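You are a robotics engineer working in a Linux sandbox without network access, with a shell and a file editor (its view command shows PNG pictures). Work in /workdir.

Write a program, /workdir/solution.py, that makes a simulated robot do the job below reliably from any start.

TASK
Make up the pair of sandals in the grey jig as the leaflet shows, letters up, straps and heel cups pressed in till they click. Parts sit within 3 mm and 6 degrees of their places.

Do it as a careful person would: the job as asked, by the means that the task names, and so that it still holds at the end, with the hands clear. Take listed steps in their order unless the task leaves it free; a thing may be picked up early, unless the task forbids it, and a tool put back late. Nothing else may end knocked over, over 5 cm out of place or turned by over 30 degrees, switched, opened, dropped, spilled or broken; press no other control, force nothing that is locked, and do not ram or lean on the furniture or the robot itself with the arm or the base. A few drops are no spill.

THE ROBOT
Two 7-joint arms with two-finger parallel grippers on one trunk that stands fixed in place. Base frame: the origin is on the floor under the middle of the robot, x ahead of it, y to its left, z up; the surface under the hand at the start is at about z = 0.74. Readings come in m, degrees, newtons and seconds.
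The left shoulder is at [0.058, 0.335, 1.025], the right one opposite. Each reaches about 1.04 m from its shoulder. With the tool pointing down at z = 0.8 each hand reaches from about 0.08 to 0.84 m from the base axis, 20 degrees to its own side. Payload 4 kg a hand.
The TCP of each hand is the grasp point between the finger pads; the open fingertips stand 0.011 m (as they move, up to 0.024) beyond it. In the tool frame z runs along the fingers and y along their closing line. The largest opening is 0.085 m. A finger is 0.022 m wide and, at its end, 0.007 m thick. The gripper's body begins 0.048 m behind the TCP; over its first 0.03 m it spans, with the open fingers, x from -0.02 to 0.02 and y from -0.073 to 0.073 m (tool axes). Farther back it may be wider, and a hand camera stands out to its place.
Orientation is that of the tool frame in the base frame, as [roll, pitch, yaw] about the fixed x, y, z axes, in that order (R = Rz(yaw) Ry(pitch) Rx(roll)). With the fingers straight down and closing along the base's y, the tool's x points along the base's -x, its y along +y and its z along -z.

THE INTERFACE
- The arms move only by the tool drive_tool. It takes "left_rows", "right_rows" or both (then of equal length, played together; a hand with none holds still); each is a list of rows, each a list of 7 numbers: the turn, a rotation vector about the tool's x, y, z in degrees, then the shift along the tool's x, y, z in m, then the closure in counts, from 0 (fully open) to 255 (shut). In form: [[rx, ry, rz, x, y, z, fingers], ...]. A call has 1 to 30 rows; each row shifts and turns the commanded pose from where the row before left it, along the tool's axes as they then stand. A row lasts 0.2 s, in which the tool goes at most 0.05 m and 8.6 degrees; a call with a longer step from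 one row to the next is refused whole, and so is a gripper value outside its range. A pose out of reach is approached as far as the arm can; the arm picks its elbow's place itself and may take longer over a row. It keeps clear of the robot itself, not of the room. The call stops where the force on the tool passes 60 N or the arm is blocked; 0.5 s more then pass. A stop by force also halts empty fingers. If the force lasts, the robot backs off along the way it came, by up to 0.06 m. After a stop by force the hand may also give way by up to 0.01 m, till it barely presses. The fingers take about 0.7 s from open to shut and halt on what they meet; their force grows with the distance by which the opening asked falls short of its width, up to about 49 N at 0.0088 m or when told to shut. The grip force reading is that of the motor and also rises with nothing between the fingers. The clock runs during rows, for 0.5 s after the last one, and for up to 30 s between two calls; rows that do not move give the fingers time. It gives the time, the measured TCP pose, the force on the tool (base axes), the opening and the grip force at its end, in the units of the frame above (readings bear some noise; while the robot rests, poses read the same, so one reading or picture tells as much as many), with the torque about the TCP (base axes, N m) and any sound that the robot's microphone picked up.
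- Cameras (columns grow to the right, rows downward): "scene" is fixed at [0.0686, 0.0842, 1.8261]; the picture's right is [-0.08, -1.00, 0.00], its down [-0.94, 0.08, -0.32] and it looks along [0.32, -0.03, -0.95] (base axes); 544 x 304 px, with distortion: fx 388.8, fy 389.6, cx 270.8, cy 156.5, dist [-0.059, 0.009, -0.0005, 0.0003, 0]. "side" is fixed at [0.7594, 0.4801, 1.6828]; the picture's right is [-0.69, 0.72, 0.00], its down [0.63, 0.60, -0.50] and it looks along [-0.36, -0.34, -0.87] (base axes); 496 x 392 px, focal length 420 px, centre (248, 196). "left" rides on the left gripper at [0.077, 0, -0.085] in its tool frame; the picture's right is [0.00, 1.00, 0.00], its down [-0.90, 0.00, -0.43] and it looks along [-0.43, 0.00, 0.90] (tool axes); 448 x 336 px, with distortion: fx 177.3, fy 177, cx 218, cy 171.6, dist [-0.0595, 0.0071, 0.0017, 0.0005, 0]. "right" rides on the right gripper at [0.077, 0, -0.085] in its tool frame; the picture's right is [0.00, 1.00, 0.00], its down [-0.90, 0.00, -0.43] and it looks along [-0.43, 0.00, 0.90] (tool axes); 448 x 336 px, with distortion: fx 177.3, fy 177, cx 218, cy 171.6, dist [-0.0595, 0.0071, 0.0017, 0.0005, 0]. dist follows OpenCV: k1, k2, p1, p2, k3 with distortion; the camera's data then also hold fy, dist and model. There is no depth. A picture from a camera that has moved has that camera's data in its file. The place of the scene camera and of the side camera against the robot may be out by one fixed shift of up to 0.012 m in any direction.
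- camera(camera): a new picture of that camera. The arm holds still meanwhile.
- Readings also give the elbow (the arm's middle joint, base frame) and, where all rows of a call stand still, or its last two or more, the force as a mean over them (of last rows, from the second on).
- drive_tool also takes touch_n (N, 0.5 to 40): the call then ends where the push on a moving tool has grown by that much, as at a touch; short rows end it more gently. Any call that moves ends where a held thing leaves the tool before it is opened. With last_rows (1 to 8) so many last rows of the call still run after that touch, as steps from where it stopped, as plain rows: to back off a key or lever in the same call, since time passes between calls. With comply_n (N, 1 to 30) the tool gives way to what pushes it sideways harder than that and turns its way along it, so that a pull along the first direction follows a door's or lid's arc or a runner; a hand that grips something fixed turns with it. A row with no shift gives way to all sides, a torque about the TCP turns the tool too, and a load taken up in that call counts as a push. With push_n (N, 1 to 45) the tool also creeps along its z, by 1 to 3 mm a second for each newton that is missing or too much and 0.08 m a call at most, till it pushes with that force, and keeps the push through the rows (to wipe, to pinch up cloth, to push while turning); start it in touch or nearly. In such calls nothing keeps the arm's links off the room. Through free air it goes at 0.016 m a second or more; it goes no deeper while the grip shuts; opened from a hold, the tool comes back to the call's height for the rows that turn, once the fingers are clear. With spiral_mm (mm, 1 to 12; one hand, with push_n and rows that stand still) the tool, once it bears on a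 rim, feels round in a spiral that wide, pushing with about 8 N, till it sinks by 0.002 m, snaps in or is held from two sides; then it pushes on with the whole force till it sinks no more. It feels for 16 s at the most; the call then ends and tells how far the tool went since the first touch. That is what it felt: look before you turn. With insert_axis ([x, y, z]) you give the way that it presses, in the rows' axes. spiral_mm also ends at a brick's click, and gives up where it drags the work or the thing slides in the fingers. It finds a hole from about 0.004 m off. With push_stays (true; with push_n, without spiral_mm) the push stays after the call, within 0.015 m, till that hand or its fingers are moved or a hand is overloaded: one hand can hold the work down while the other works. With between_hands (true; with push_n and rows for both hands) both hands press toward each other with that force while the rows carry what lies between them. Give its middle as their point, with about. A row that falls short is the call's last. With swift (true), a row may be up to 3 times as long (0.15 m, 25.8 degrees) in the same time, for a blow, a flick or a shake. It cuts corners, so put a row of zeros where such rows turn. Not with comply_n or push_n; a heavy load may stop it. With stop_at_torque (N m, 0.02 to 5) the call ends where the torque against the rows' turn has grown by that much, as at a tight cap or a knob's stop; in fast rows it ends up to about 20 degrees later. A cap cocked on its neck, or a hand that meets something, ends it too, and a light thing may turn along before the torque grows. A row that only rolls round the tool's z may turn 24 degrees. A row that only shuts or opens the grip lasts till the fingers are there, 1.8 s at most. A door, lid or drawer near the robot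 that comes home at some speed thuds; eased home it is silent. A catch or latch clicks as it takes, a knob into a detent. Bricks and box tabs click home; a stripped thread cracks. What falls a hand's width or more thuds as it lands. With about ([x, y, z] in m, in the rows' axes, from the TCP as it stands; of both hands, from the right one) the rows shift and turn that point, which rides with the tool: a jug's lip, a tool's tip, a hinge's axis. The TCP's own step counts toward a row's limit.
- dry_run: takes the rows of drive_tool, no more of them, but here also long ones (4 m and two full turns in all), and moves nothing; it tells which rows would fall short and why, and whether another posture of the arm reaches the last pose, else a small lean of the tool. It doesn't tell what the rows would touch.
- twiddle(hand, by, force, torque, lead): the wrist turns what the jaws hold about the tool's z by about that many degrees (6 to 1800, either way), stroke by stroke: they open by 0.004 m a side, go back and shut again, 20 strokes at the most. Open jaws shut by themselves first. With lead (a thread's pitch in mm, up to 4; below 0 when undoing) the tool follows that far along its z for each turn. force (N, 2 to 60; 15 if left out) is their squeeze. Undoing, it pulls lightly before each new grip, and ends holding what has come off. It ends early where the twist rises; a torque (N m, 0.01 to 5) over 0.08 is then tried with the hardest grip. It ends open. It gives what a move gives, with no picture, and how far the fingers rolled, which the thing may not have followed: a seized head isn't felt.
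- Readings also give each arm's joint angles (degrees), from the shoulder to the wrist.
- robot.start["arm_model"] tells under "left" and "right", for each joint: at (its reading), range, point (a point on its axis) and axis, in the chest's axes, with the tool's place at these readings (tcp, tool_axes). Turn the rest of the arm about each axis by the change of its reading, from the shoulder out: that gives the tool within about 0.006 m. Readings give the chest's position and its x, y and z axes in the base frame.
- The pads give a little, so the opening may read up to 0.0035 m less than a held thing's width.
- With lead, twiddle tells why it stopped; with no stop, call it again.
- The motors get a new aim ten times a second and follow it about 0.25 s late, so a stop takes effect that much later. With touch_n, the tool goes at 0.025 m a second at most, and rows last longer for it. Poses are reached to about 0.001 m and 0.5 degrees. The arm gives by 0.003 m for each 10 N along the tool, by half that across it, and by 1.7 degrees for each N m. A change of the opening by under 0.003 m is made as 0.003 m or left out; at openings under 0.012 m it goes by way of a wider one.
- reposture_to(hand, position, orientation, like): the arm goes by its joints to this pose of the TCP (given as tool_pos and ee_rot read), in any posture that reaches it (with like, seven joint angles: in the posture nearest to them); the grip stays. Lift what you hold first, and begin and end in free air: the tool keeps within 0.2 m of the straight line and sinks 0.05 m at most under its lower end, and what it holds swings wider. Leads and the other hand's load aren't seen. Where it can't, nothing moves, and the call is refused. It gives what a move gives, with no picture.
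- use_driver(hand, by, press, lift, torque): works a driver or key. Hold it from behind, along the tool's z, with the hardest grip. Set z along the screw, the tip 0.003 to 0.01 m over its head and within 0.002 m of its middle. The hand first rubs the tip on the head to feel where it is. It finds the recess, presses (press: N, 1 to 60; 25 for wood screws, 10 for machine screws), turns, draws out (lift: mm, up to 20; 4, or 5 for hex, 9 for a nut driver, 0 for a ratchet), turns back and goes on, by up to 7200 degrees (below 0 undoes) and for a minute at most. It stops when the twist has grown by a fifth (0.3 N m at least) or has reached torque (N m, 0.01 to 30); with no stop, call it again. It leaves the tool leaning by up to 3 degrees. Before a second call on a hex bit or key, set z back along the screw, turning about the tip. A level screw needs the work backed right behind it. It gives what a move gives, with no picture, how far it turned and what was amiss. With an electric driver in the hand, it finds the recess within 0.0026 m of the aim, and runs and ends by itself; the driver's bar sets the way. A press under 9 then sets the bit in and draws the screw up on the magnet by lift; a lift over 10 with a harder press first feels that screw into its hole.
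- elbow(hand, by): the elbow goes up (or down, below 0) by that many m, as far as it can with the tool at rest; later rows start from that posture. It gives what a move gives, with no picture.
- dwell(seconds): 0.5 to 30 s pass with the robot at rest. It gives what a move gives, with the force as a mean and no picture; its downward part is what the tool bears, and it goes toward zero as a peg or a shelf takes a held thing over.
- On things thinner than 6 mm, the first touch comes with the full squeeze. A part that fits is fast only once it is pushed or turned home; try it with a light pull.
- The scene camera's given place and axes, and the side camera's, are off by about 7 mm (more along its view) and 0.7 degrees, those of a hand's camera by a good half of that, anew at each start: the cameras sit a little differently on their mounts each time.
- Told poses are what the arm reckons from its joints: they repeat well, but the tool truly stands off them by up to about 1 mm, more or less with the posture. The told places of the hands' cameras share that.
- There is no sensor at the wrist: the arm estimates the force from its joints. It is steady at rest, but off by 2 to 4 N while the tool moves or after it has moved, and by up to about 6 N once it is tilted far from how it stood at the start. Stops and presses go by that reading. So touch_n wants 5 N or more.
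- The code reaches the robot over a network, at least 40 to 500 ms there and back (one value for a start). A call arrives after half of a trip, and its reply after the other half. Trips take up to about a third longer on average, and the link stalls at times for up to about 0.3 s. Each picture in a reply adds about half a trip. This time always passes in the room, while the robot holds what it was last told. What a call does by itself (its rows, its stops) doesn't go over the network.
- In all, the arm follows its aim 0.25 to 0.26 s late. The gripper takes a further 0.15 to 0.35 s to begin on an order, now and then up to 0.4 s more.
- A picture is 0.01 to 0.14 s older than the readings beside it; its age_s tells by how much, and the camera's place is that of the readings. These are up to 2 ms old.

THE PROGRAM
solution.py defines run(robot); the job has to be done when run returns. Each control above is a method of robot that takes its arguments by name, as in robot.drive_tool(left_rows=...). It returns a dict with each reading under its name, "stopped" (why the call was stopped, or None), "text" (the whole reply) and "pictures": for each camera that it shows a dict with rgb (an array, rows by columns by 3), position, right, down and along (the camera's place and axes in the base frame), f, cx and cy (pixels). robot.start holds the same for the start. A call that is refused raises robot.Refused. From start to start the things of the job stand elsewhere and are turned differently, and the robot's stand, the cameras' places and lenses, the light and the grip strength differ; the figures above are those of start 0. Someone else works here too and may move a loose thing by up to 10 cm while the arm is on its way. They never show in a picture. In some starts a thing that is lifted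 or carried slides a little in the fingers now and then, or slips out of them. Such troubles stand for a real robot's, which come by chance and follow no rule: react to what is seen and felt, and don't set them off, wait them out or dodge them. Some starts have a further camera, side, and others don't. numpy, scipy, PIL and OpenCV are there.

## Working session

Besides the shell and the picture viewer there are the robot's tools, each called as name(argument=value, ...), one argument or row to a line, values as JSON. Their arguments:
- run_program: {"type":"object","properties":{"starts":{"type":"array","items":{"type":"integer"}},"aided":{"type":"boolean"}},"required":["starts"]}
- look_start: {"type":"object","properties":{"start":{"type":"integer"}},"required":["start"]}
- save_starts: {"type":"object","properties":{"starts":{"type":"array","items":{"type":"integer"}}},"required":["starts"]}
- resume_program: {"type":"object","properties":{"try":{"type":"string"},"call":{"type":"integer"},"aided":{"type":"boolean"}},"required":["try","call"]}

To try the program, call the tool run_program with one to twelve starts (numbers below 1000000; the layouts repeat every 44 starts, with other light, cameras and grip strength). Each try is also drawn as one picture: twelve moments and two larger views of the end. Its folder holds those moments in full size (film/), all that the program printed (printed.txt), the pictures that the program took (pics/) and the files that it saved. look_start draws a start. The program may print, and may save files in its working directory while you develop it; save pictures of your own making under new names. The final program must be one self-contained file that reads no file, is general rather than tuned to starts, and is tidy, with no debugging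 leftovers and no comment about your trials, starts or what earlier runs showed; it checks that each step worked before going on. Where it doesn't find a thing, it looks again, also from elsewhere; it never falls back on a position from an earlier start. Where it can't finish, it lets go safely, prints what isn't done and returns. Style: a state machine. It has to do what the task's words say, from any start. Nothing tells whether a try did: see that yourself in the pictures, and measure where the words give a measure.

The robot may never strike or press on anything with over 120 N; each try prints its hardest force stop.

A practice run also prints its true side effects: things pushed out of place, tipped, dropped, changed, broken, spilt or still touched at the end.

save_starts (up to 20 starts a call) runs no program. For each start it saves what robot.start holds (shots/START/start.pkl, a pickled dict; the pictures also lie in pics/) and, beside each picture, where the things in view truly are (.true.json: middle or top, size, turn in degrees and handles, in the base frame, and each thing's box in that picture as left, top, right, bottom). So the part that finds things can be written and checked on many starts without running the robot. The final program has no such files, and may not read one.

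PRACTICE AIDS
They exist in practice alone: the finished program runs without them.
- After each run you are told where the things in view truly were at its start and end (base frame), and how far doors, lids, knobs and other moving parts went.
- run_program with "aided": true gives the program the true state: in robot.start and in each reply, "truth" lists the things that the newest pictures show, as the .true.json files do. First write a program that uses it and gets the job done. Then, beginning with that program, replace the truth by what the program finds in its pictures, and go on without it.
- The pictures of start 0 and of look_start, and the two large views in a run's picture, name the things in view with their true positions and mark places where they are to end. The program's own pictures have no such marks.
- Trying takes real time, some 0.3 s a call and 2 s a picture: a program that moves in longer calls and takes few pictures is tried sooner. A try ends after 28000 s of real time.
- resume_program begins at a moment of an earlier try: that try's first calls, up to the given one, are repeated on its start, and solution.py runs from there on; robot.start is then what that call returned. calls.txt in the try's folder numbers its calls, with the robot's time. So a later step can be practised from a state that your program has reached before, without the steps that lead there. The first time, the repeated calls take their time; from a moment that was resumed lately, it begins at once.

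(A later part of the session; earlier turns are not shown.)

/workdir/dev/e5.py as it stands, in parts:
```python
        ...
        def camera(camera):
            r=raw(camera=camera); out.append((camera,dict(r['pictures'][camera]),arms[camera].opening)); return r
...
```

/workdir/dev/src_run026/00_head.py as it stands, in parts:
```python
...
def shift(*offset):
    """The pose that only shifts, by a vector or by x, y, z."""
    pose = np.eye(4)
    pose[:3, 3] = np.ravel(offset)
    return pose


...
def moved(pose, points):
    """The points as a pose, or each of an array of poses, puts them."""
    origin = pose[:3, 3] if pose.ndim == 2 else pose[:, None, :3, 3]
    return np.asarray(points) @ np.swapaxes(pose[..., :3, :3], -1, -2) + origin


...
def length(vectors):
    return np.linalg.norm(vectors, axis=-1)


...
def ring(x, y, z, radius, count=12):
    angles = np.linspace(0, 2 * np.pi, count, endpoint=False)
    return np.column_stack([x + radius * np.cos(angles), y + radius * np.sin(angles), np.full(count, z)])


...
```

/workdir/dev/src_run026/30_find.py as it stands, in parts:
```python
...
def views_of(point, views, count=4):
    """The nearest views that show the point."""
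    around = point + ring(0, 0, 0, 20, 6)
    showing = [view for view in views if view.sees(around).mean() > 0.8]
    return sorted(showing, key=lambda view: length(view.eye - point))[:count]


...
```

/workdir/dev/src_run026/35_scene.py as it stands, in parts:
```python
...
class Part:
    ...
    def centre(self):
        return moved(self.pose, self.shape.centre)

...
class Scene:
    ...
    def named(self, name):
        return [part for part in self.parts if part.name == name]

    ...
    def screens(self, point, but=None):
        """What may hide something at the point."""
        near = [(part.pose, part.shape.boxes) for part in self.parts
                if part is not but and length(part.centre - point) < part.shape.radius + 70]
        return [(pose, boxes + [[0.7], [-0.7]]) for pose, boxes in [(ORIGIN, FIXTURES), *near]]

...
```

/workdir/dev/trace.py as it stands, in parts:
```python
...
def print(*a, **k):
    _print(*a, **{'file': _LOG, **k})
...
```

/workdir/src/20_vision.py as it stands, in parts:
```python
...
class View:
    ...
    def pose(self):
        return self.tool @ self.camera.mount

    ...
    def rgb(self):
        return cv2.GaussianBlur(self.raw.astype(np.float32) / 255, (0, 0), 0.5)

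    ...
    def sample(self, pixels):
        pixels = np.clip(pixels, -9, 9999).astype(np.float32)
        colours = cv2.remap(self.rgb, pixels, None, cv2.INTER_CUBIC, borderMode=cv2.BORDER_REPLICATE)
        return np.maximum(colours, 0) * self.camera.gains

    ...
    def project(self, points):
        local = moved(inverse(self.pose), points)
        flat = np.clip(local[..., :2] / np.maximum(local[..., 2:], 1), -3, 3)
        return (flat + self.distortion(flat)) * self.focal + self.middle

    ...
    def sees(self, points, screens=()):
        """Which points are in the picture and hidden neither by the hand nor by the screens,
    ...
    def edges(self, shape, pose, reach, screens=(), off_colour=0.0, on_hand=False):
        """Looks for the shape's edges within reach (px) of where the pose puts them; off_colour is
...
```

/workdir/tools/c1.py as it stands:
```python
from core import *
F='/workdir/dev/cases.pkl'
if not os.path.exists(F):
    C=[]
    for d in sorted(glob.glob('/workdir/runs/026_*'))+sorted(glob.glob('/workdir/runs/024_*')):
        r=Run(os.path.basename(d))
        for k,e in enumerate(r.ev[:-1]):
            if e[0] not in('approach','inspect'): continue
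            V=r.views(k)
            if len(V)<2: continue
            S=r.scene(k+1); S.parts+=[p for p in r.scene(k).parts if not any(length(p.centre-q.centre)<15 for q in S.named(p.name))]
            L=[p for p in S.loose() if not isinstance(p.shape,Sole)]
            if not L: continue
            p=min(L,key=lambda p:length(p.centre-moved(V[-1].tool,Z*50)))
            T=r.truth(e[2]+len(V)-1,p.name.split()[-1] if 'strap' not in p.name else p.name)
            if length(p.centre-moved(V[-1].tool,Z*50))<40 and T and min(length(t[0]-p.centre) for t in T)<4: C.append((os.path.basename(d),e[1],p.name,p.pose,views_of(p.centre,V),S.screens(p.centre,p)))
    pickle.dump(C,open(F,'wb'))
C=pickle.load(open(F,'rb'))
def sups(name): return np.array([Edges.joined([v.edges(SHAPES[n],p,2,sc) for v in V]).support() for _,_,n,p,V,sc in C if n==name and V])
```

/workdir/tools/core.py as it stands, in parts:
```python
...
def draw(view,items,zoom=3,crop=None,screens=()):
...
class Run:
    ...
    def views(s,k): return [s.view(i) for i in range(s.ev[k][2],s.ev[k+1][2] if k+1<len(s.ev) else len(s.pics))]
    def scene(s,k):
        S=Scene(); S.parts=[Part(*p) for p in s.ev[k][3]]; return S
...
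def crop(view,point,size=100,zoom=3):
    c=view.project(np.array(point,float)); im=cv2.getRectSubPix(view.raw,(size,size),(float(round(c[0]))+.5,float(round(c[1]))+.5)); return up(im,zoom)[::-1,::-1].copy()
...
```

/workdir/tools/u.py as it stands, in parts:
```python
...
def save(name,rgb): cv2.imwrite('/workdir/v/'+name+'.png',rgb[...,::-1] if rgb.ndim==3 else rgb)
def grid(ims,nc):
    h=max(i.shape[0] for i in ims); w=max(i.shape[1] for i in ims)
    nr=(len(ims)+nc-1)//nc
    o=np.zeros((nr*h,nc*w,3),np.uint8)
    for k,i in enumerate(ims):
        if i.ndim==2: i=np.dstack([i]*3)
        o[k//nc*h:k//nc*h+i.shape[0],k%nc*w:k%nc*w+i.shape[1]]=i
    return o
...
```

run_program(
  starts=[9,10,11,13,18,19,20,21,26,29],
  aided=true,
)

```text
start 9: the program ran to its end; ended at 1438 s after 1046 calls; force stops 0; side effects: none; picture: runs/029_start9/film.png
truly, at the start (base frame, m): left sandal outsole middle [0.635, 0.2, 0.77], turned 0.0 degrees; left sandal midsole middle [0.635, 0.302, 0.763], turned 0.0 degrees; left sandal footbed middle [0.635, 0.404, 0.764], turned 0.0 degrees; orange heel cushion middle [0.415, 0.275, 0.745], turned -44.0 degrees; right sandal outsole middle [0.635, -0.18, 0.77], turned 0.0 degrees; right sandal midsole middle [0.635, -0.282, 0.763], turned 0.0 degrees; right sandal footbed middle [0.635, -0.384, 0.764], turned 0.0 degrees; orange heel cushion middle [0.474, -0.406, 0.76], turned 119.0 degrees; red strap middle [0.508, 0.489, 0.747], turned -137.0 degrees; yellow strap middle [0.403, 0.021, 0.747], turned 174.0 degrees; blue strap middle [0.473, 0.288, 0.775], turned -90.0 degrees; green heel cup middle [0.473, 0.355, 0.768], turned -90.0 degrees; red strap middle [0.41, -0.066, 0.747],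 turned 177.0 degrees; yellow strap middle [0.473, -0.221, 0.77], turned -90.0 degrees; blue strap middle [0.473, -0.272, 0.775], turned -90.0 degrees; green heel cup middle [0.473, -0.335, 0.768], turned -90.0 degrees
truly, at the end (base frame, m): left sandal outsole middle [0.585, 0.072, 0.762], turned 0.0 degrees; left sandal midsole middle [0.585, 0.072, 0.761], turned 0.0 degrees; left sandal footbed middle [0.585, 0.072, 0.768], turned 1.0 degrees; orange heel cushion middle [0.522, 0.071, 0.769], turned -47.0 degrees; right sandal outsole middle [0.586, -0.052, 0.762], turned 0.0 degrees; right sandal midsole middle [0.586, -0.052, 0.761], turned 0.0 degrees; right sandal footbed middle [0.586, -0.052, 0.768], turned 0.0 degrees; orange heel cushion middle [0.523, -0.052, 0.769], turned 151.0 degrees; red strap middle [0.631, 0.072, 0.776], turned -179.0 degrees; yellow strap middle [0.598, 0.072, 0.781], turned -179.0 degrees; blue strap middle [0.565, 0.072, 0.785], turned 0.0 degrees; green heel cup middle [0.521, 0.071, 0.778], turned 0.0 degrees; red strap middle [0.632, -0.052, 0.776], turned 180.0 degrees; yellow strap middle [0.599, -0.052, 0.781], turned -180.0 degrees; blue strap middle [0.566, -0.052, 0.785], turned -179.0 degrees; green heel cup middle [0.522, -0.052, 0.778], turned 0.0 degrees
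LEFT: None pics 199 time 1438.1 cpu 639 tries [2, 2, 2, 2, 2, 2, 2, 6, 3, 2, 2, 2, 2, 2, 2, 2]

start 10: the program ran to its end; ended at 1102 s after 928 calls; force stops 0; side effects: none; picture: runs/029_start10/film.png
truly, at the start (base frame, m): left sandal outsole middle [0.585, 0.15, 0.77], turned 0.0 degrees; left sandal midsole middle [0.581, 0.248, 0.763], turned -4.0 degrees; left sandal footbed middle [0.585, 0.354, 0.764], turned 0.0 degrees; orange heel cushion middle [0.411, 0.42, 0.745], turned 94.0 degrees; right sandal outsole middle [0.585, -0.23, 0.77], turned 0.0 degrees; right sandal midsole middle [0.585, -0.332, 0.763], turned 0.0 degrees; right sandal footbed middle [0.585, -0.434, 0.764], turned 0.0 degrees; orange heel cushion middle [0.489, -0.478, 0.745], turned -105.0 degrees; red strap middle [0.394, -0.074, 0.747], turned -168.0 degrees; yellow strap middle [0.423, 0.189, 0.77], turned -90.0 degrees; blue strap middle [0.423, 0.238, 0.775], turned -90.0 degrees; green heel cup middle [0.423, 0.305, 0.768], turned -90.0 degrees; red strap middle [0.375, -0.473, 0.747], turned 19.0 degrees; yellow strap middle [0.39, 0.058, 0.747], turned -29.0 degrees; blue strap middle [0.423, -0.322, 0.775], turned -90.0 degrees; green heel cup middle [0.423, -0.385, 0.768], turned -90.0 degrees
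truly, at the end (base frame, m): left sandal outsole middle [0.535, 0.023, 0.762], turned 0.0 degrees; left sandal midsole middle [0.535, 0.022, 0.761], turned 0.0 degrees; left sandal footbed middle [0.535, 0.023, 0.768], turned 0.0 degrees; orange heel cushion middle [0.473, 0.022, 0.769], turned 83.0 degrees; right sandal outsole middle [0.535, -0.101, 0.762], turned 0.0 degrees; right sandal midsole middle [0.536, -0.101, 0.761], turned 0.0 degrees; right sandal footbed middle [0.536, -0.102, 0.768], turned 0.0 degrees; orange heel cushion middle [0.473, -0.101, 0.769], turned -60.0 degrees; red strap middle [0.581, 0.022, 0.776], turned -180.0 degrees; yellow strap middle [0.548, 0.022, 0.781], turned 0.0 degrees; blue strap middle [0.515, 0.022, 0.785], turned 0.0 degrees; green heel cup middle [0.471, 0.022, 0.778], turned 1.0 degrees; red strap middle [0.581, -0.101, 0.776], turned 179.0 degrees; yellow strap middle [0.548, -0.101, 0.781], turned 180.0 degrees; blue strap middle [0.515, -0.101, 0.785], turned 180.0 degrees; green heel cup middle [0.471, -0.101, 0.778], turned 0.0 degrees
LEFT: None pics 157 time 1102.5 cpu 93 tries [2, 2, 2, 2, 2, 2, 2, 2, 3, 3, 2, 2, 2, 2, 2, 2]

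start 11: the program ran to its end; ended at 1517 s after 951 calls; force stops 0; side effects: none; picture: runs/029_start11/film.png
truly, at the start (base frame, m): left sandal outsole middle [0.585, 0.2, 0.77], turned 0.0 degrees; left sandal midsole middle [0.583, 0.307, 0.763], turned 7.0 degrees; left sandal footbed middle [0.576, 0.407, 0.764], turned 0.0 degrees; orange heel cushion middle [0.362, 0.317, 0.745], turned 2.0 degrees; right sandal outsole middle [0.585, -0.18, 0.77], turned 0.0 degrees; right sandal midsole middle [0.585, -0.282, 0.763], turned 0.0 degrees; right sandal footbed middle [0.585, -0.384, 0.764], turned 0.0 degrees; orange heel cushion middle [0.412, -0.128, 0.745], turned -150.0 degrees; red strap middle [0.387, -0.025, 0.747], turned -25.0 degrees; yellow strap middle [0.384, 0.49, 0.747], turned -139.0 degrees; blue strap middle [0.423, 0.288, 0.775], turned -90.0 degrees; green heel cup middle [0.423, 0.355, 0.768], turned -90.0 degrees; red strap middle [0.393, 0.079, 0.747], turned 151.0 degrees; yellow strap middle [0.366, -0.122, 0.747], turned 171.0 degrees; blue strap middle [0.423, -0.272, 0.775], turned -90.0 degrees; green heel cup middle [0.423, -0.335, 0.768], turned -90.0 degrees
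truly, at the end (base frame, m): left sandal outsole middle [0.535, 0.072, 0.762], turned 0.0 degrees; left sandal midsole middle [0.535, 0.072, 0.761], turned 0.0 degrees; left sandal footbed middle [0.535, 0.072, 0.768], turned 0.0 degrees; orange heel cushion middle [0.472, 0.072, 0.769], turned 2.0 degrees; right sandal outsole middle [0.535, -0.052, 0.762], turned 0.0 degrees; right sandal midsole middle [0.535, -0.052, 0.761], turned 0.0 degrees; right sandal footbed middle [0.535, -0.052, 0.768], turned 0.0 degrees; orange heel cushion middle [0.472, -0.053, 0.77], turned -166.0 degrees; red strap middle [0.581, -0.052, 0.776], turned -179.0 degrees; yellow strap middle [0.548, 0.072, 0.781], turned -179.0 degrees; blue strap middle [0.515, 0.072, 0.785], turned -1.0 degrees; green heel cup middle [0.471, 0.073, 0.778], turned 1.0 degrees; red strap middle [0.581, 0.072, 0.776], turned 180.0 degrees; yellow strap middle [0.548, -0.052, 0.781], turned -180.0 degrees; blue strap middle [0.515, -0.052, 0.785], turned -180.0 degrees; green heel cup middle [0.471, -0.053, 0.778], turned 0.0 degrees
LEFT: None pics 163 time 1517.0 cpu 155 tries [2, 2, 2, 2, 2, 2, 2, 3, 3, 3, 2, 2, 2, 2, 2, 2]

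start 13: the program ran to its end; ended at 1467 s after 994 calls; force stops 0; side effects: none; picture: runs/029_start13/film.png
truly, at the start (base frame, m): left sandal outsole middle [0.635, 0.2, 0.77], turned 0.0 degrees; left sandal midsole middle [0.631, 0.294, 0.763], turned -4.0 degrees; left sandal footbed middle [0.632, 0.399, 0.764], turned 7.0 degrees; orange heel cushion middle [0.421, 0.377, 0.745], turned 123.0 degrees; right sandal outsole middle [0.635, -0.18, 0.77], turned 0.0 degrees; right sandal midsole middle [0.63, -0.272, 0.763], turned -3.0 degrees; right sandal footbed middle [0.635, -0.384, 0.764], turned 0.0 degrees; orange heel cushion middle [0.487, -0.392, 0.76], turned 147.0 degrees; red strap middle [0.412, 0.056, 0.747], turned 129.0 degrees; yellow strap middle [0.412, 0.438, 0.747], turned -151.0 degrees; blue strap middle [0.473, 0.288, 0.775], turned -90.0 degrees; green heel cup middle [0.473, 0.355, 0.768], turned -90.0 degrees; red strap middle [0.403, -0.351, 0.747], turned 164.0 degrees; yellow strap middle [0.473, -0.221, 0.77], turned -90.0 degrees; blue strap middle [0.473, -0.272, 0.775], turned -90.0 degrees; green heel cup middle [0.473, -0.335, 0.768], turned -90.0 degrees
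truly, at the end (base frame, m): left sandal outsole middle [0.586, 0.072, 0.762], turned 0.0 degrees; left sandal midsole middle [0.586, 0.072, 0.761], turned 0.0 degrees; left sandal footbed middle [0.586, 0.072, 0.768], turned 0.0 degrees; orange heel cushion middle [0.523, 0.072, 0.769], turned 118.0 degrees; right sandal outsole middle [0.586, -0.052, 0.762], turned 0.0 degrees; right sandal midsole middle [0.586, -0.052, 0.761], turned 0.0 degrees; right sandal footbed middle [0.586, -0.052, 0.768], turned 0.0 degrees; orange heel cushion middle [0.523, -0.051, 0.769], turned 177.0 degrees; red strap middle [0.632, 0.072, 0.776], turned 179.0 degrees; yellow strap middle [0.599, 0.072, 0.781], turned 180.0 degrees; blue strap middle [0.566, 0.072, 0.785], turned 1.0 degrees; green heel cup middle [0.522, 0.072, 0.778], turned 0.0 degrees; red strap middle [0.632, -0.052, 0.776], turned 180.0 degrees; yellow strap middle [0.599, -0.052, 0.781], turned 180.0 degrees; blue strap middle [0.566, -0.051, 0.785], turned 179.0 degrees; green heel cup middle [0.522, -0.051, 0.778], turned -1.0 degrees
LEFT: None pics 168 time 1466.5 cpu 94 tries [2, 2, 2, 2, 2, 2, 2, 2, 2, 3, 3, 2, 4, 2, 2, 2]

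start 18: the program ran to its end; ended at 1270 s after 895 calls; force stops 0; side effects: none; picture: runs/029_start18/film.png
truly, at the start (base frame, m): left sandal outsole middle [0.635, 0.3, 0.77], turned 0.0 degrees; left sandal midsole middle [0.635, 0.402, 0.763], turned 0.0 degrees; left sandal footbed middle [0.632, 0.5, 0.764], turned 1.0 degrees; orange heel cushion middle [0.41, 0.307, 0.745], turned -75.0 degrees; right sandal outsole middle [0.635, -0.08, 0.77], turned 0.0 degrees; right sandal midsole middle [0.632, -0.192, 0.763], turned 0.0 degrees; right sandal footbed middle [0.635, -0.284, 0.764], turned 0.0 degrees; orange heel cushion middle [0.48, -0.334, 0.752], turned -180.0 degrees; red strap middle [0.473, 0.289, 0.766], turned -90.0 degrees; yellow strap middle [0.432, 0.24, 0.747], turned 52.0 degrees; blue strap middle [0.473, 0.388, 0.775], turned -90.0 degrees; green heel cup middle [0.583, 0.586, 0.764], turned 2.0 degrees; red strap middle [0.727, 0.023, 0.747], turned 23.0 degrees; yellow strap middle [0.433, 0.1, 0.747], turned 173.0 degrees; blue strap middle [0.473, -0.172, 0.775], turned -90.0 degrees; green heel cup middle [0.473, -0.235, 0.768], turned -90.0 degrees
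truly, at the end (base frame, m): left sandal outsole middle [0.585, 0.172, 0.762], turned 0.0 degrees; left sandal midsole middle [0.586, 0.172, 0.761], turned 0.0 degrees; left sandal footbed middle [0.586, 0.172, 0.768], turned 0.0 degrees; orange heel cushion middle [0.522, 0.172, 0.769], turned -75.0 degrees; right sandal outsole middle [0.586, 0.048, 0.762], turned 0.0 degrees; right sandal midsole middle [0.586, 0.048, 0.761], turned 0.0 degrees; right sandal footbed middle [0.586, 0.048, 0.768], turned 0.0 degrees; orange heel cushion middle [0.522, 0.049, 0.769], turned -70.0 degrees; red strap middle [0.631, 0.171, 0.776], turned -1.0 degrees; yellow strap middle [0.598, 0.171, 0.781], turned 180.0 degrees; blue strap middle [0.565, 0.172, 0.785], turned -1.0 degrees; green heel cup middle [0.521, 0.172, 0.778], turned 0.0 degrees; red strap middle [0.632, 0.048, 0.776], turned -180.0 degrees; yellow strap middle [0.599, 0.048, 0.781], turned 180.0 degrees; blue strap middle [0.566, 0.048, 0.785], turned 179.0 degrees; green heel cup middle [0.522, 0.049, 0.778], turned 0.0 degrees
LEFT: None pics 151 time 1270.2 cpu 95 tries [2, 2, 2, 2, 2, 2, 2, 2, 2, 3, 2, 2, 2, 2, 2, 2]

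start 19: the program ran to its end; ended at 1260 s after 957 calls; force stops 0; side effects: none; picture: runs/029_start19/film.png
truly, at the start (base frame, m): left sandal outsole middle [0.535, 0.15, 0.77], turned 0.0 degrees; left sandal midsole middle [0.535, 0.252, 0.763], turned 0.0 degrees; left sandal footbed middle [0.535, 0.354, 0.764], turned 0.0 degrees; orange heel cushion middle [0.373, 0.197, 0.76], turned 6.0 degrees; right sandal outsole middle [0.535, -0.23, 0.77], turned 0.0 degrees; right sandal midsole middle [0.535, -0.332, 0.763], turned 0.0 degrees; right sandal footbed middle [0.535, -0.425, 0.764], turned -1.0 degrees; orange heel cushion middle [0.368, -0.232, 0.76], turned 30.0 degrees; red strap middle [0.32, 0.13, 0.747], turned -2.0 degrees; yellow strap middle [0.337, -0.024, 0.747], turned 95.0 degrees; blue strap middle [0.373, 0.238, 0.775], turned -90.0 degrees; green heel cup middle [0.403, 0.429, 0.764], turned 81.0 degrees; red strap middle [0.321, 0.052, 0.747], turned 4.0 degrees; yellow strap middle [0.34, -0.133, 0.747], turned 176.0 degrees; blue strap middle [0.373, -0.322, 0.775], turned -90.0 degrees; green heel cup middle [0.373, -0.385, 0.768], turned -90.0 degrees
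truly, at the end (base frame, m): left sandal outsole middle [0.485, 0.022, 0.762], turned 0.0 degrees; left sandal midsole middle [0.486, 0.022, 0.761], turned 0.0 degrees; left sandal footbed middle [0.486, 0.022, 0.768], turned 0.0 degrees; orange heel cushion middle [0.423, 0.022, 0.769], turned 9.0 degrees; right sandal outsole middle [0.485, -0.102, 0.762], turned 0.0 degrees; right sandal midsole middle [0.485, -0.102, 0.761], turned 0.0 degrees; right sandal footbed middle [0.485, -0.102, 0.768], turned 0.0 degrees; orange heel cushion middle [0.421, -0.102, 0.769], turned 30.0 degrees; red strap middle [0.531, 0.022, 0.776], turned -179.0 degrees; yellow strap middle [0.498, 0.022, 0.781], turned -179.0 degrees; blue strap middle [0.465, 0.022, 0.785], turned 0.0 degrees; green heel cup middle [0.421, 0.021, 0.778], turned 0.0 degrees; red strap middle [0.531, -0.101, 0.776], turned -180.0 degrees; yellow strap middle [0.498, -0.102, 0.781], turned -180.0 degrees; blue strap middle [0.465, -0.102, 0.785], turned -179.0 degrees; green heel cup middle [0.421, -0.102, 0.778], turned 0.0 degrees
LEFT: None pics 163 time 1259.7 cpu 94 tries [2, 4, 2, 2, 2, 2, 2, 2, 3, 2, 2, 2, 2, 2, 2, 2]

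start 20: the program ran to its end; ended at 1066 s after 895 calls; force stops 0; side effects: none; picture: runs/029_start20/film.png
truly, at the start (base frame, m): left sandal outsole middle [0.635, 0.1, 0.77], turned 0.0 degrees; left sandal midsole middle [0.635, 0.202, 0.763], turned 0.0 degrees; left sandal footbed middle [0.626, 0.294, 0.764], turned -4.0 degrees; orange heel cushion middle [0.666, 0.367, 0.745], turned 2.0 degrees; right sandal outsole middle [0.635, -0.28, 0.77], turned 0.0 degrees; right sandal midsole middle [0.626, -0.383, 0.763], turned 1.0 degrees; right sandal footbed middle [0.635, -0.484, 0.764], turned 0.0 degrees; orange heel cushion middle [0.443, -0.533, 0.752], turned 168.0 degrees; red strap middle [0.41, 0.092, 0.747], turned -130.0 degrees; yellow strap middle [0.441, 0.294, 0.762], turned -178.0 degrees; blue strap middle [0.473, 0.188, 0.775], turned -90.0 degrees; green heel cup middle [0.473, 0.255, 0.768], turned -90.0 degrees; red strap middle [0.43, 0.014, 0.747], turned -103.0 degrees; yellow strap middle [0.473, -0.321, 0.77], turned -90.0 degrees; blue strap middle [0.473, -0.372, 0.775], turned -90.0 degrees; green heel cup middle [0.473, -0.435, 0.768], turned -90.0 degrees
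truly, at the end (base frame, m): left sandal outsole middle [0.586, -0.029, 0.762], turned 0.0 degrees; left sandal midsole middle [0.586, -0.029, 0.761], turned 0.0 degrees; left sandal footbed middle [0.586, -0.029, 0.768], turned 0.0 degrees; orange heel cushion middle [0.523, -0.029, 0.769], turned -31.0 degrees; right sandal outsole middle [0.586, -0.152, 0.762], turned 0.0 degrees; right sandal midsole middle [0.586, -0.152, 0.761], turned -1.0 degrees; right sandal footbed middle [0.586, -0.152, 0.768], turned -1.0 degrees; orange heel cushion middle [0.522, -0.151, 0.769], turned -74.0 degrees; red strap middle [0.632, -0.029, 0.776], turned -180.0 degrees; yellow strap middle [0.599, -0.029, 0.781], turned 0.0 degrees; blue strap middle [0.566, -0.029, 0.785], turned 0.0 degrees; green heel cup middle [0.522, -0.029, 0.778], turned 0.0 degrees; red strap middle [0.632, -0.152, 0.776], turned 178.0 degrees; yellow strap middle [0.599, -0.152, 0.781], turned 180.0 degrees; blue strap middle [0.566, -0.152, 0.785], turned 179.0 degrees; green heel cup middle [0.522, -0.152, 0.778], turned -1.0 degrees
LEFT: None pics 150 time 1065.9 cpu 93 tries [2, 2, 2, 2, 2, 2, 2, 2, 2, 2, 3, 2, 2, 2, 2, 2]

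start 21: the program ran to its end; ended at 1134 s after 881 calls; force stops 0; side effects: none; picture: runs/029_start21/film.png
truly, at the start (base frame, m): left sandal outsole middle [0.535, 0.2, 0.77], turned 0.0 degrees; left sandal midsole middle [0.535, 0.302, 0.763], turned 0.0 degrees; left sandal footbed middle [0.534, 0.406, 0.764], turned 5.0 degrees; orange heel cushion middle [0.309, 0.308, 0.745], turned 35.0 degrees; right sandal outsole middle [0.535, -0.18, 0.77], turned 0.0 degrees; right sandal midsole middle [0.533, -0.273, 0.763], turned 2.0 degrees; right sandal footbed middle [0.535, -0.384, 0.764], turned 0.0 degrees; orange heel cushion middle [0.393, -0.446, 0.745], turned -37.0 degrees; red strap middle [0.326, 0.119, 0.747], turned 73.0 degrees; yellow strap middle [0.373, 0.239, 0.77], turned -90.0 degrees; blue strap middle [0.373, 0.288, 0.775], turned -90.0 degrees; green heel cup middle [0.373, 0.355, 0.768], turned -90.0 degrees; red strap middle [0.373, -0.171, 0.766], turned -90.0 degrees; yellow strap middle [0.319, -0.097, 0.747], turned -126.0 degrees; blue strap middle [0.373, -0.272, 0.775], turned -90.0 degrees; green heel cup middle [0.373, -0.335, 0.768], turned -90.0 degrees
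truly, at the end (base frame, m): left sandal outsole middle [0.486, 0.073, 0.762], turned 0.0 degrees; left sandal midsole middle [0.486, 0.073, 0.761], turned 0.0 degrees; left sandal footbed middle [0.486, 0.073, 0.768], turned 0.0 degrees; orange heel cushion middle [0.423, 0.073, 0.769], turned 31.0 degrees; right sandal outsole middle [0.486, -0.051, 0.762], turned 0.0 degrees; right sandal midsole middle [0.486, -0.051, 0.761], turned 0.0 degrees; right sandal footbed middle [0.486, -0.051, 0.768], turned 0.0 degrees; orange heel cushion middle [0.423, -0.05, 0.769], turned -7.0 degrees; red strap middle [0.532, 0.072, 0.776], turned -180.0 degrees; yellow strap middle [0.499, 0.072, 0.781], turned 1.0 degrees; blue strap middle [0.466, 0.072, 0.785], turned 0.0 degrees; green heel cup middle [0.422, 0.072, 0.778], turned 1.0 degrees; red strap middle [0.532, -0.051, 0.776], turned 180.0 degrees; yellow strap middle [0.499, -0.051, 0.781], turned 179.0 degrees; blue strap middle [0.466, -0.051, 0.785], turned 180.0 degrees; green heel cup middle [0.422, -0.051, 0.778], turned -1.0 degrees
LEFT: None pics 147 time 1134.4 cpu 78 tries [2, 2, 2, 2, 2, 2, 2, 2, 3, 2, 2, 2, 2, 2, 2, 2]

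start 26: the program ran to its end; ended at 1414 s after 915 calls; force stops 0; side effects: none; picture: runs/029_start26/film.png
truly, at the start (base frame, m): left sandal outsole middle [0.635, 0.1, 0.77], turned 0.0 degrees; left sandal midsole middle [0.631, 0.201, 0.763], turned 0.0 degrees; left sandal footbed middle [0.635, 0.304, 0.764], turned 0.0 degrees; orange heel cushion middle [0.505, 0.313, 0.76], turned -99.0 degrees; right sandal outsole middle [0.635, -0.28, 0.77], turned 0.0 degrees; right sandal midsole middle [0.627, -0.377, 0.763], turned -2.0 degrees; right sandal footbed middle [0.635, -0.484, 0.764], turned 0.0 degrees; orange heel cushion middle [0.478, -0.42, 0.76], turned -160.0 degrees; red strap middle [0.567, 0.405, 0.747], turned -149.0 degrees; yellow strap middle [0.496, 0.06, 0.756], turned 112.0 degrees; blue strap middle [0.473, 0.188, 0.775], turned -90.0 degrees; green heel cup middle [0.473, 0.255, 0.768], turned -90.0 degrees; red strap middle [0.435, -0.096, 0.747], turned -169.0 degrees; yellow strap middle [0.473, -0.321, 0.77], turned -90.0 degrees; blue strap middle [0.473, -0.372, 0.775], turned -90.0 degrees; green heel cup middle [0.442, -0.216, 0.764], turned -115.0 degrees
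truly, at the end (base frame, m): left sandal outsole middle [0.586, -0.028, 0.762], turned 0.0 degrees; left sandal midsole middle [0.586, -0.028, 0.761], turned 1.0 degrees; left sandal footbed middle [0.586, -0.028, 0.768], turned 1.0 degrees; orange heel cushion middle [0.523, -0.029, 0.769], turned -113.0 degrees; right sandal outsole middle [0.586, -0.151, 0.762], turned 0.0 degrees; right sandal midsole middle [0.586, -0.151, 0.761], turned 0.0 degrees; right sandal footbed middle [0.586, -0.151, 0.768], turned 0.0 degrees; orange heel cushion middle [0.523, -0.151, 0.769], turned -137.0 degrees; red strap middle [0.632, -0.028, 0.776], turned -180.0 degrees; yellow strap middle [0.599, -0.028, 0.781], turned 1.0 degrees; blue strap middle [0.566, -0.028, 0.785], turned 1.0 degrees; green heel cup middle [0.522, -0.029, 0.779], turned 0.0 degrees; red strap middle [0.632, -0.151, 0.776], turned 180.0 degrees; yellow strap middle [0.599, -0.151, 0.781], turned -180.0 degrees; blue strap middle [0.566, -0.151, 0.785], turned -180.0 degrees; green heel cup middle [0.522, -0.151, 0.778], turned 0.0 degrees
LEFT: None pics 155 time 1414.2 cpu 82 tries [2, 2, 2, 2, 2, 2, 3, 2, 3, 2, 2, 2, 2, 2, 2, 2]

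start 29: the program ran to its end; ended at 1147 s after 922 calls; force stops 0; side effects: none; picture: runs/029_start29/film.png
truly, at the start (base frame, m): left sandal outsole middle [0.685, 0.25, 0.77], turned 0.0 degrees; left sandal midsole middle [0.685, 0.352, 0.763], turned 0.0 degrees; left sandal footbed middle [0.685, 0.454, 0.764], turned 0.0 degrees; orange heel cushion middle [0.469, 0.456, 0.745], turned 100.0 degrees; right sandal outsole middle [0.685, -0.13, 0.77], turned 0.0 degrees; right sandal midsole middle [0.679, -0.225, 0.763], turned 5.0 degrees; right sandal footbed middle [0.681, -0.33, 0.764], turned 4.0 degrees; orange heel cushion middle [0.492, -0.398, 0.745], turned 120.0 degrees; red strap middle [0.487, 0.162, 0.747], turned -147.0 degrees; yellow strap middle [0.549, 0.499, 0.757], turned 60.0 degrees; blue strap middle [0.523, 0.338, 0.775], turned -90.0 degrees; green heel cup middle [0.523, 0.405, 0.768], turned -90.0 degrees; red strap middle [0.523, -0.121, 0.766], turned -90.0 degrees; yellow strap middle [0.523, -0.171, 0.77], turned -90.0 degrees; blue strap middle [0.523, -0.222, 0.775], turned -90.0 degrees; green heel cup middle [0.479, -0.067, 0.764], turned 150.0 degrees
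truly, at the end (base frame, m): left sandal outsole middle [0.636, 0.123, 0.762], turned 0.0 degrees; left sandal midsole middle [0.636, 0.123, 0.761], turned 0.0 degrees; left sandal footbed middle [0.636, 0.123, 0.768], turned 0.0 degrees; orange heel cushion middle [0.572, 0.123, 0.769], turned 66.0 degrees; right sandal outsole middle [0.635, -0.003, 0.762], turned 0.0 degrees; right sandal midsole middle [0.636, -0.003, 0.761], turned 0.0 degrees; right sandal footbed middle [0.636, -0.003, 0.768], turned 0.0 degrees; orange heel cushion middle [0.572, -0.003, 0.769], turned 139.0 degrees; red strap middle [0.682, 0.122, 0.776], turned 180.0 degrees; yellow strap middle [0.649, 0.122, 0.781], turned -180.0 degrees; blue strap middle [0.616, 0.123, 0.785], turned 0.0 degrees; green heel cup middle [0.572, 0.123, 0.778], turned 0.0 degrees; red strap middle [0.681, -0.002, 0.776], turned -180.0 degrees; yellow strap middle [0.648, -0.003, 0.781], turned -180.0 degrees; blue strap middle [0.615, -0.003, 0.785], turned -180.0 degrees; green heel cup middle [0.571, -0.003, 0.779], turned 0.0 degrees
LEFT: None pics 153 time 1147.3 cpu 102 tries [2, 2, 2, 3, 2, 2, 2, 2, 3, 2, 2, 2, 2, 2, 2, 2]
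```

```bash
cd /workdir; cp -r src dev/src_run029; tools/E 029; tools/S 029_start9 "cushion r" 60 -s | grep -v "^ refit [^c]" | cut -c1-160; for d in runs/029*; do awk '/^PICK/{n=0;p=$0} /^LOWER/{n++} /^RELEASE/{if(n>1) print FILENAME,n,substr(p,1,40)}' $d/log.txt; done
```

```text
== 029_start10
#473 [red strap left] hold sup 0.67 slid [3.9 0.2 1.8] rot [-0. -0.7 0.2] -> [ 43.7 211.1 27
== 029_start11
#598 [red strap right] refit red strap False sup 0.00 n3 moved 0.0/0 -> [-145.2 -35.4 7.3] r[ -6.4 -89.6 -6.2] err [10. 34.9 -0.3]
== 029_start13
#557 [red strap right] hold sup 0.81 slid [ 0.8 -0.1 3.6] rot [0. 3.4 0. ] -> [ 46.7 -61.6 57
#758 [blue strap left] refit blue strap True sup 0.94 n3 moved 25.1/12 -> [-111.6 281.8 22.2] r[ -7. -6.5 -89.7] err
#778 [blue strap left] #778 1145s l dr14 [-65.8 173.7 95.6] t5 h45 w37.2 g0 F[0. 0. 0.] j7 -78 stopped in row 8 (left hand): the held thing left the tool; 
#790 [blue strap left] refit blue strap False sup 0.00 n3 moved 0.0/0 -> [-66.1 171.2 62.9] r[ -3.1 -5. -135.3] err [-36.2 -54. 61.8]
== 029_start18
== 029_start19
#115 [outsole right] #115 172s r dr6 [ 28.4 -63.1 56.2] t0 h5 w38.3 g0 F[-1. -1. -0.] j7 -54 stopped in row 6 (right hand): the held thing left the tool; 
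#127 [outsole right] refit right outsole False sup 0.08 n3 moved 0.0/0 -> [ 0.2 -62.9 38.4] r[-0.1 0.1 -0.3] err [-32.3 84.2 27.9]
#827 [blue strap right] hold sup 0.70 slid [ 2. -0. 5.2] rot [-0. -5.3 -0.1] -> [-19.2 -61.7 
#929 [heel cup right] hold sup 0.93 slid [ 3.2 -0.1 0.4] rot [-0. 0.8 -0.1] -> [-46.2 -61.6 
== 029_start20
#484 [red strap left] #484 reposture_to REFUSED it found no way there; nothing moved
== 029_start21
#704 [blue strap left] hold sup 0.79 slid [ 0.6 -0.1 4.1] rot [-0.1 -0.4 -0. ] -> [-19.9 61.9 
== 029_start26
#372 [cushion left] refit cushion False sup 0.03 n3 moved 0.0/0 -> [-79.9 403. 19.9] r[ 3.7 0.9 -10.4] err [43.4 15.2 -0.8]
== 029_start29
#215 [midsole right] #215 283s r dr8 [ 26.4 -62.3 55.4] t5 h5 w59.1 g0 F[-1. -1. 1.] j7 -42 stopped in row 8 (right hand): the held thing left the tool; 
#588 [red strap right] hold sup 0.73 slid [-0.2 -0. 3.7] rot [0. 0.3 0. ] -> [ 46.9 -61.9 55
== 029_start9
#401 [cushion right] SURVEY [cushion of the right sandal] cushion [-109.5 -419. 7.3] r[ 58.2 140.5 -4.7]
#442 [cushion right] SURVEY [cushion of the right sandal] cushion [-109.7 -417.4 9.3] r[ 65.6 152.6 -4.3]
#481 [cushion right] SURVEY [cushion of the right sandal] cushion [-111.6 -418. 9.3] r[ 64.8 153.1 0.3]
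#520 [cushion right] SURVEY [cushion of the right sandal] cushion [-109.1 -417.7 9.8] r[ 65. 150.7 0.2]
CHOOSE [cushion r] 
 cpu 136s
SURVEY [cushion r] cushion [-109.5 -419. 7.3] r[58.2 140.5 -4.7]
 refit cushion True sup 0.88 n3 moved 2.5/14 -> [-109.7 -417.4 9.3] r[65.6 152.6 -4.3] err [2.4 -0.6 -10.3]
 parts 16 bench [585.3 9.9 739.6] leaflet [168. -294. 450. 210.]
CHOOSE [cushion r] 
 cpu 126s
SURVEY [cushion r] cushion [-109.7 -417.4 9.3] r[65.6 152.6 -4.3]
 refit cushion True sup 1.00 n1 moved 2.0/3 -> [-111.6 -418. 9.3] r[64.8 153.1 0.3] err [0.3 -2.3 -11.1]
 parts 16 bench [585.3 9.9 739.6] leaflet [168. -294. 450. 210.]
CHOOSE [cushion r] 
 cpu 139s
SURVEY [cushion r] cushion [-111.6 -418. 9.3] r[64.8 153.1 0.3]
 refit cushion True sup 0.89 n4 moved 2.6/2 -> [-109.1 -417.7 9.8] r[65. 150.7 0.2] err [3. -0.9 -9.8]
 parts 16 bench [585.3 9.9 739.6] leaflet [168. -294. 450. 210.]
CHOOSE [cushion r] 
 cpu 149s
SURVEY [cushion r] cushion [-109.1 -417.7 9.8] r[65. 150.7 0.2]
 refit cushion True sup 0.58 n3 moved 11.2/18 -> [-111.2 -416.5 20.7] r[2.2 0.5 4.3] err [0.7 -0.7 0.3]
 parts 16 bench [585.3 9.9 739.6] leaflet [168. -294. 450. 210.]
CHOOSE [cushion r] 
 plan FIT cushion right c0.4 w24+12 d7.5 [-111. -417.1 39.1] t2 h34 > [-63. -62. 54.9] t0 h60
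 refit cushion True sup 0.59 n3 moved 0.2/4 -> [-111.2 -416.4 20.5] r[0.8 1.4 0.8] err [0.9 0.5 1. ]
 plan FIT cushion right c0.4 w24+12 d7.5 [-110.7 -416.6 39. ] t2 h31 > [-63. -62. 54.9] t0 h60
PICK
 hold sup 0.52 slid [0.1 -0.2 0.1] rot [-0. 0.1 -0. ] -> [-63.8 -61.6 44.3] r[-0.2 0. 30.1] err [0.6 0.4 0.8]
 goal off [-0.2 0.2 -0.1] r[0. 0. -0.3]
runs/029_start18/log.txt 2 PICK [midsole of the left sandal] left m
runs/029_start18/log.txt 2 PICK [footbed of the left sandal] left f
runs/029_start19/log.txt 2 PICK [midsole of the left sandal] left m
runs/029_start19/log.txt 2 PICK [footbed of the left sandal] left f
runs/029_start9/log.txt 2 PICK [footbed of the right sandal] right
```

```bash
cd /workdir; tools/P <<'EOF'
r=Run('029_start9'); S=r.scene(1); p=min(S.named('cushion'),key=lambda p:p.centre[1]); V=views_of(p.centre,r.views(0)[2:]); true=shift(-111.3,-416.4,20); sc=S.screens(p.centre,p)
k=[i for i,e in enumerate(r.ev) if e[0]=='approach' and e[1]>540][0]; W=r.views(k)
print([len(v.edges(p.shape,q,2,sc).gaps) for q in (p.pose,true) for v in V])
save('a',grid([draw(v,[(p.shape,q)],6,200,sc) for q in (p.pose,true) for v in V[:3]]+[draw(v,[(p.shape,true)],4,200,sc) for v in W]+[crop(v,true[:3,3],50,4) for v in W],6))
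for v in V+W: print(cv2.cvtColor(v.sample(v.project(ring(-111.3,-416.4,25,6,3))[None]),cv2.COLOR_RGB2HSV)[0].mean(0), v.raw[tuple(v.project(np.array([-111.3,-416.4,25])).astype(int)[::-1])])
from c1 import *
A=np.array([cv2.cvtColor(v.sample(v.project(moved(q,ring(0,0,5*np.sign(q[2,2]),5,4)))[None]),cv2.COLOR_RGB2HSV)[0].mean(0) for _,_,n,q,V,_ in C if n=='cushion' and abs(q[2,2])>.8 for v in V]); A[:,1]+=(A[:,2]-.5)/4; print(np.percentile(A,(0,2,10,50,90,98,100),axis=0).T)
EOF
```

```text
[15, 12, 14, 10, 48, 58, 41, 38]
[29.45  0.57  0.76] [247 174 102]
[26.12  0.54  0.78] [255 175 113]
[29.03  0.51  0.74] [246 180 116]
[29.18  0.37  0.71] [230 184 139]
[33.94  0.51  0.78] [253 195 120]
[30.66  0.6   0.78] [255 179  97]
[29.63  0.51  0.76] [250 185 119]
[[ 21.22  22.84  23.5   24.87  27.13  30.07 232.08]
 [  0.54   0.66   0.71   0.78   0.83   0.86   0.88]
 [  0.36   0.53   0.66   0.78   0.87   0.94   0.98]]
```

View /workdir/v/a.png

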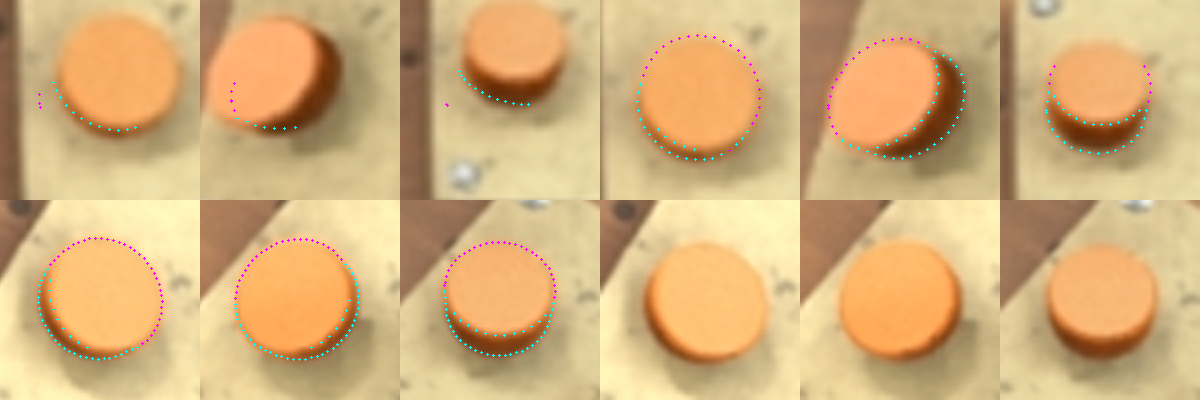

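```bash
cd /workdir; tools/P <<'EOF'
D={'cushion':[],'footbed':[],'tan':[]}
for d in sorted(glob.glob('/workdir/runs/02[69]_*')):
    r=Run(os.path.basename(d)); S=r.scene(1); V=r.views(0)[2:]
    for v in V:
        for k in D:
            if k=='tan': q=np.array([(-140,y,15) for y in range(-420,421,20) if abs(y)>160],float); q=q[v.sees(q)]
            else:
                q=[moved(p.pose,ring(0,0,5*np.sign(p.pose[2,2]),4,3) if k=='cushion' else np.array([(x,0,8) for x in (-20,-10,35,45,55)]))  for p in S.parts if k in p.name and abs(p.pose[2,2])>.9]
                if r.n==9 and k=='cushion': q.append(ring(-111.3,-416.4,25,4,3))
                if not q: continue
                q=np.vstack(q); q=q[v.sees(q)&(length(q-v.eye)<300)]
            if len(q): px=np.round(v.project(q)).astype(int); D[k]+=[np.r_[c,v.camera.gains] for c in v.rgb[px[:,1],px[:,0]]]
for k,A in D.items():
  A=np.array(A,np.float32); print(k)
  for K in (0,2,4):
    c=(A[:,:3]+K*np.maximum(0,A[:,:3]-.75)**2)*A[:,3:]; H=cv2.cvtColor(c[None],cv2.COLOR_RGB2HSV)[0]; H[:,1]+=(H[:,2]-.5)/4
    print(' K',K,' '.join('| n%d h%.0f-%.0f s%.2f-%.2f'%(m.sum(),*np.percentile(H[m,0],(10,90)),*np.percentile(H[m,1],(10,90))) for a,b in ((.3,.6),(.6,.75),(.75,.88),(.88,.96),(.96,1.1)) if (m:=(A[:,0]>a)&(A[:,0]<=b)).sum()>3))
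EOF
```

```text
cushion
 K 0 | n14 h21-24 s0.74-0.81 | n70 h23-27 s0.69-0.84 | n80 h24-27 s0.69-0.87 | n91 h24-28 s0.67-0.83
 K 2 | n14 h21-24 s0.74-0.81 | n70 h22-26 s0.71-0.85 | n80 h22-25 s0.73-0.90 | n91 h21-24 s0.74-0.88
 K 4 | n14 h21-24 s0.74-0.81 | n70 h22-26 s0.73-0.85 | n80 h20-23 s0.77-0.92 | n91 h18-21 s0.80-0.92
footbed
 K 0 | n127 h32-34 s0.56-0.61 | n230 h33-35 s0.56-0.61 | n79 h34-35 s0.57-0.60 | n12 h33-34 s0.57-0.59
 K 2 | n127 h32-34 s0.56-0.61 | n230 h33-35 s0.56-0.61 | n79 h33-35 s0.57-0.61 | n12 h30-31 s0.60-0.64
 K 4 | n127 h32-34 s0.56-0.61 | n230 h33-35 s0.56-0.61 | n79 h32-35 s0.57-0.61 | n12 h27-29 s0.63-0.68
tan
 K 0 | n476 h40-218 s0.26-0.65 | n565 h40-46 s0.29-0.39 | n385 h41-45 s0.31-0.39 | n94 h41-49 s0.32-0.75 | n39 h43-60 s0.30-0.65
 K 2 | n476 h40-218 s0.26-0.65 | n565 h40-46 s0.29-0.39 | n385 h39-44 s0.32-0.40 | n94 h36-46 s0.36-0.79 | n39 h38-58 s0.40-0.71
 K 4 | n476 h40-218 s0.26-0.67 | n565 h40-46 s0.29-0.39 | n385 h37-44 s0.32-0.41 | n94 h32-42 s0.41-0.82 | n39 h34-58 s0.48-0.78
```

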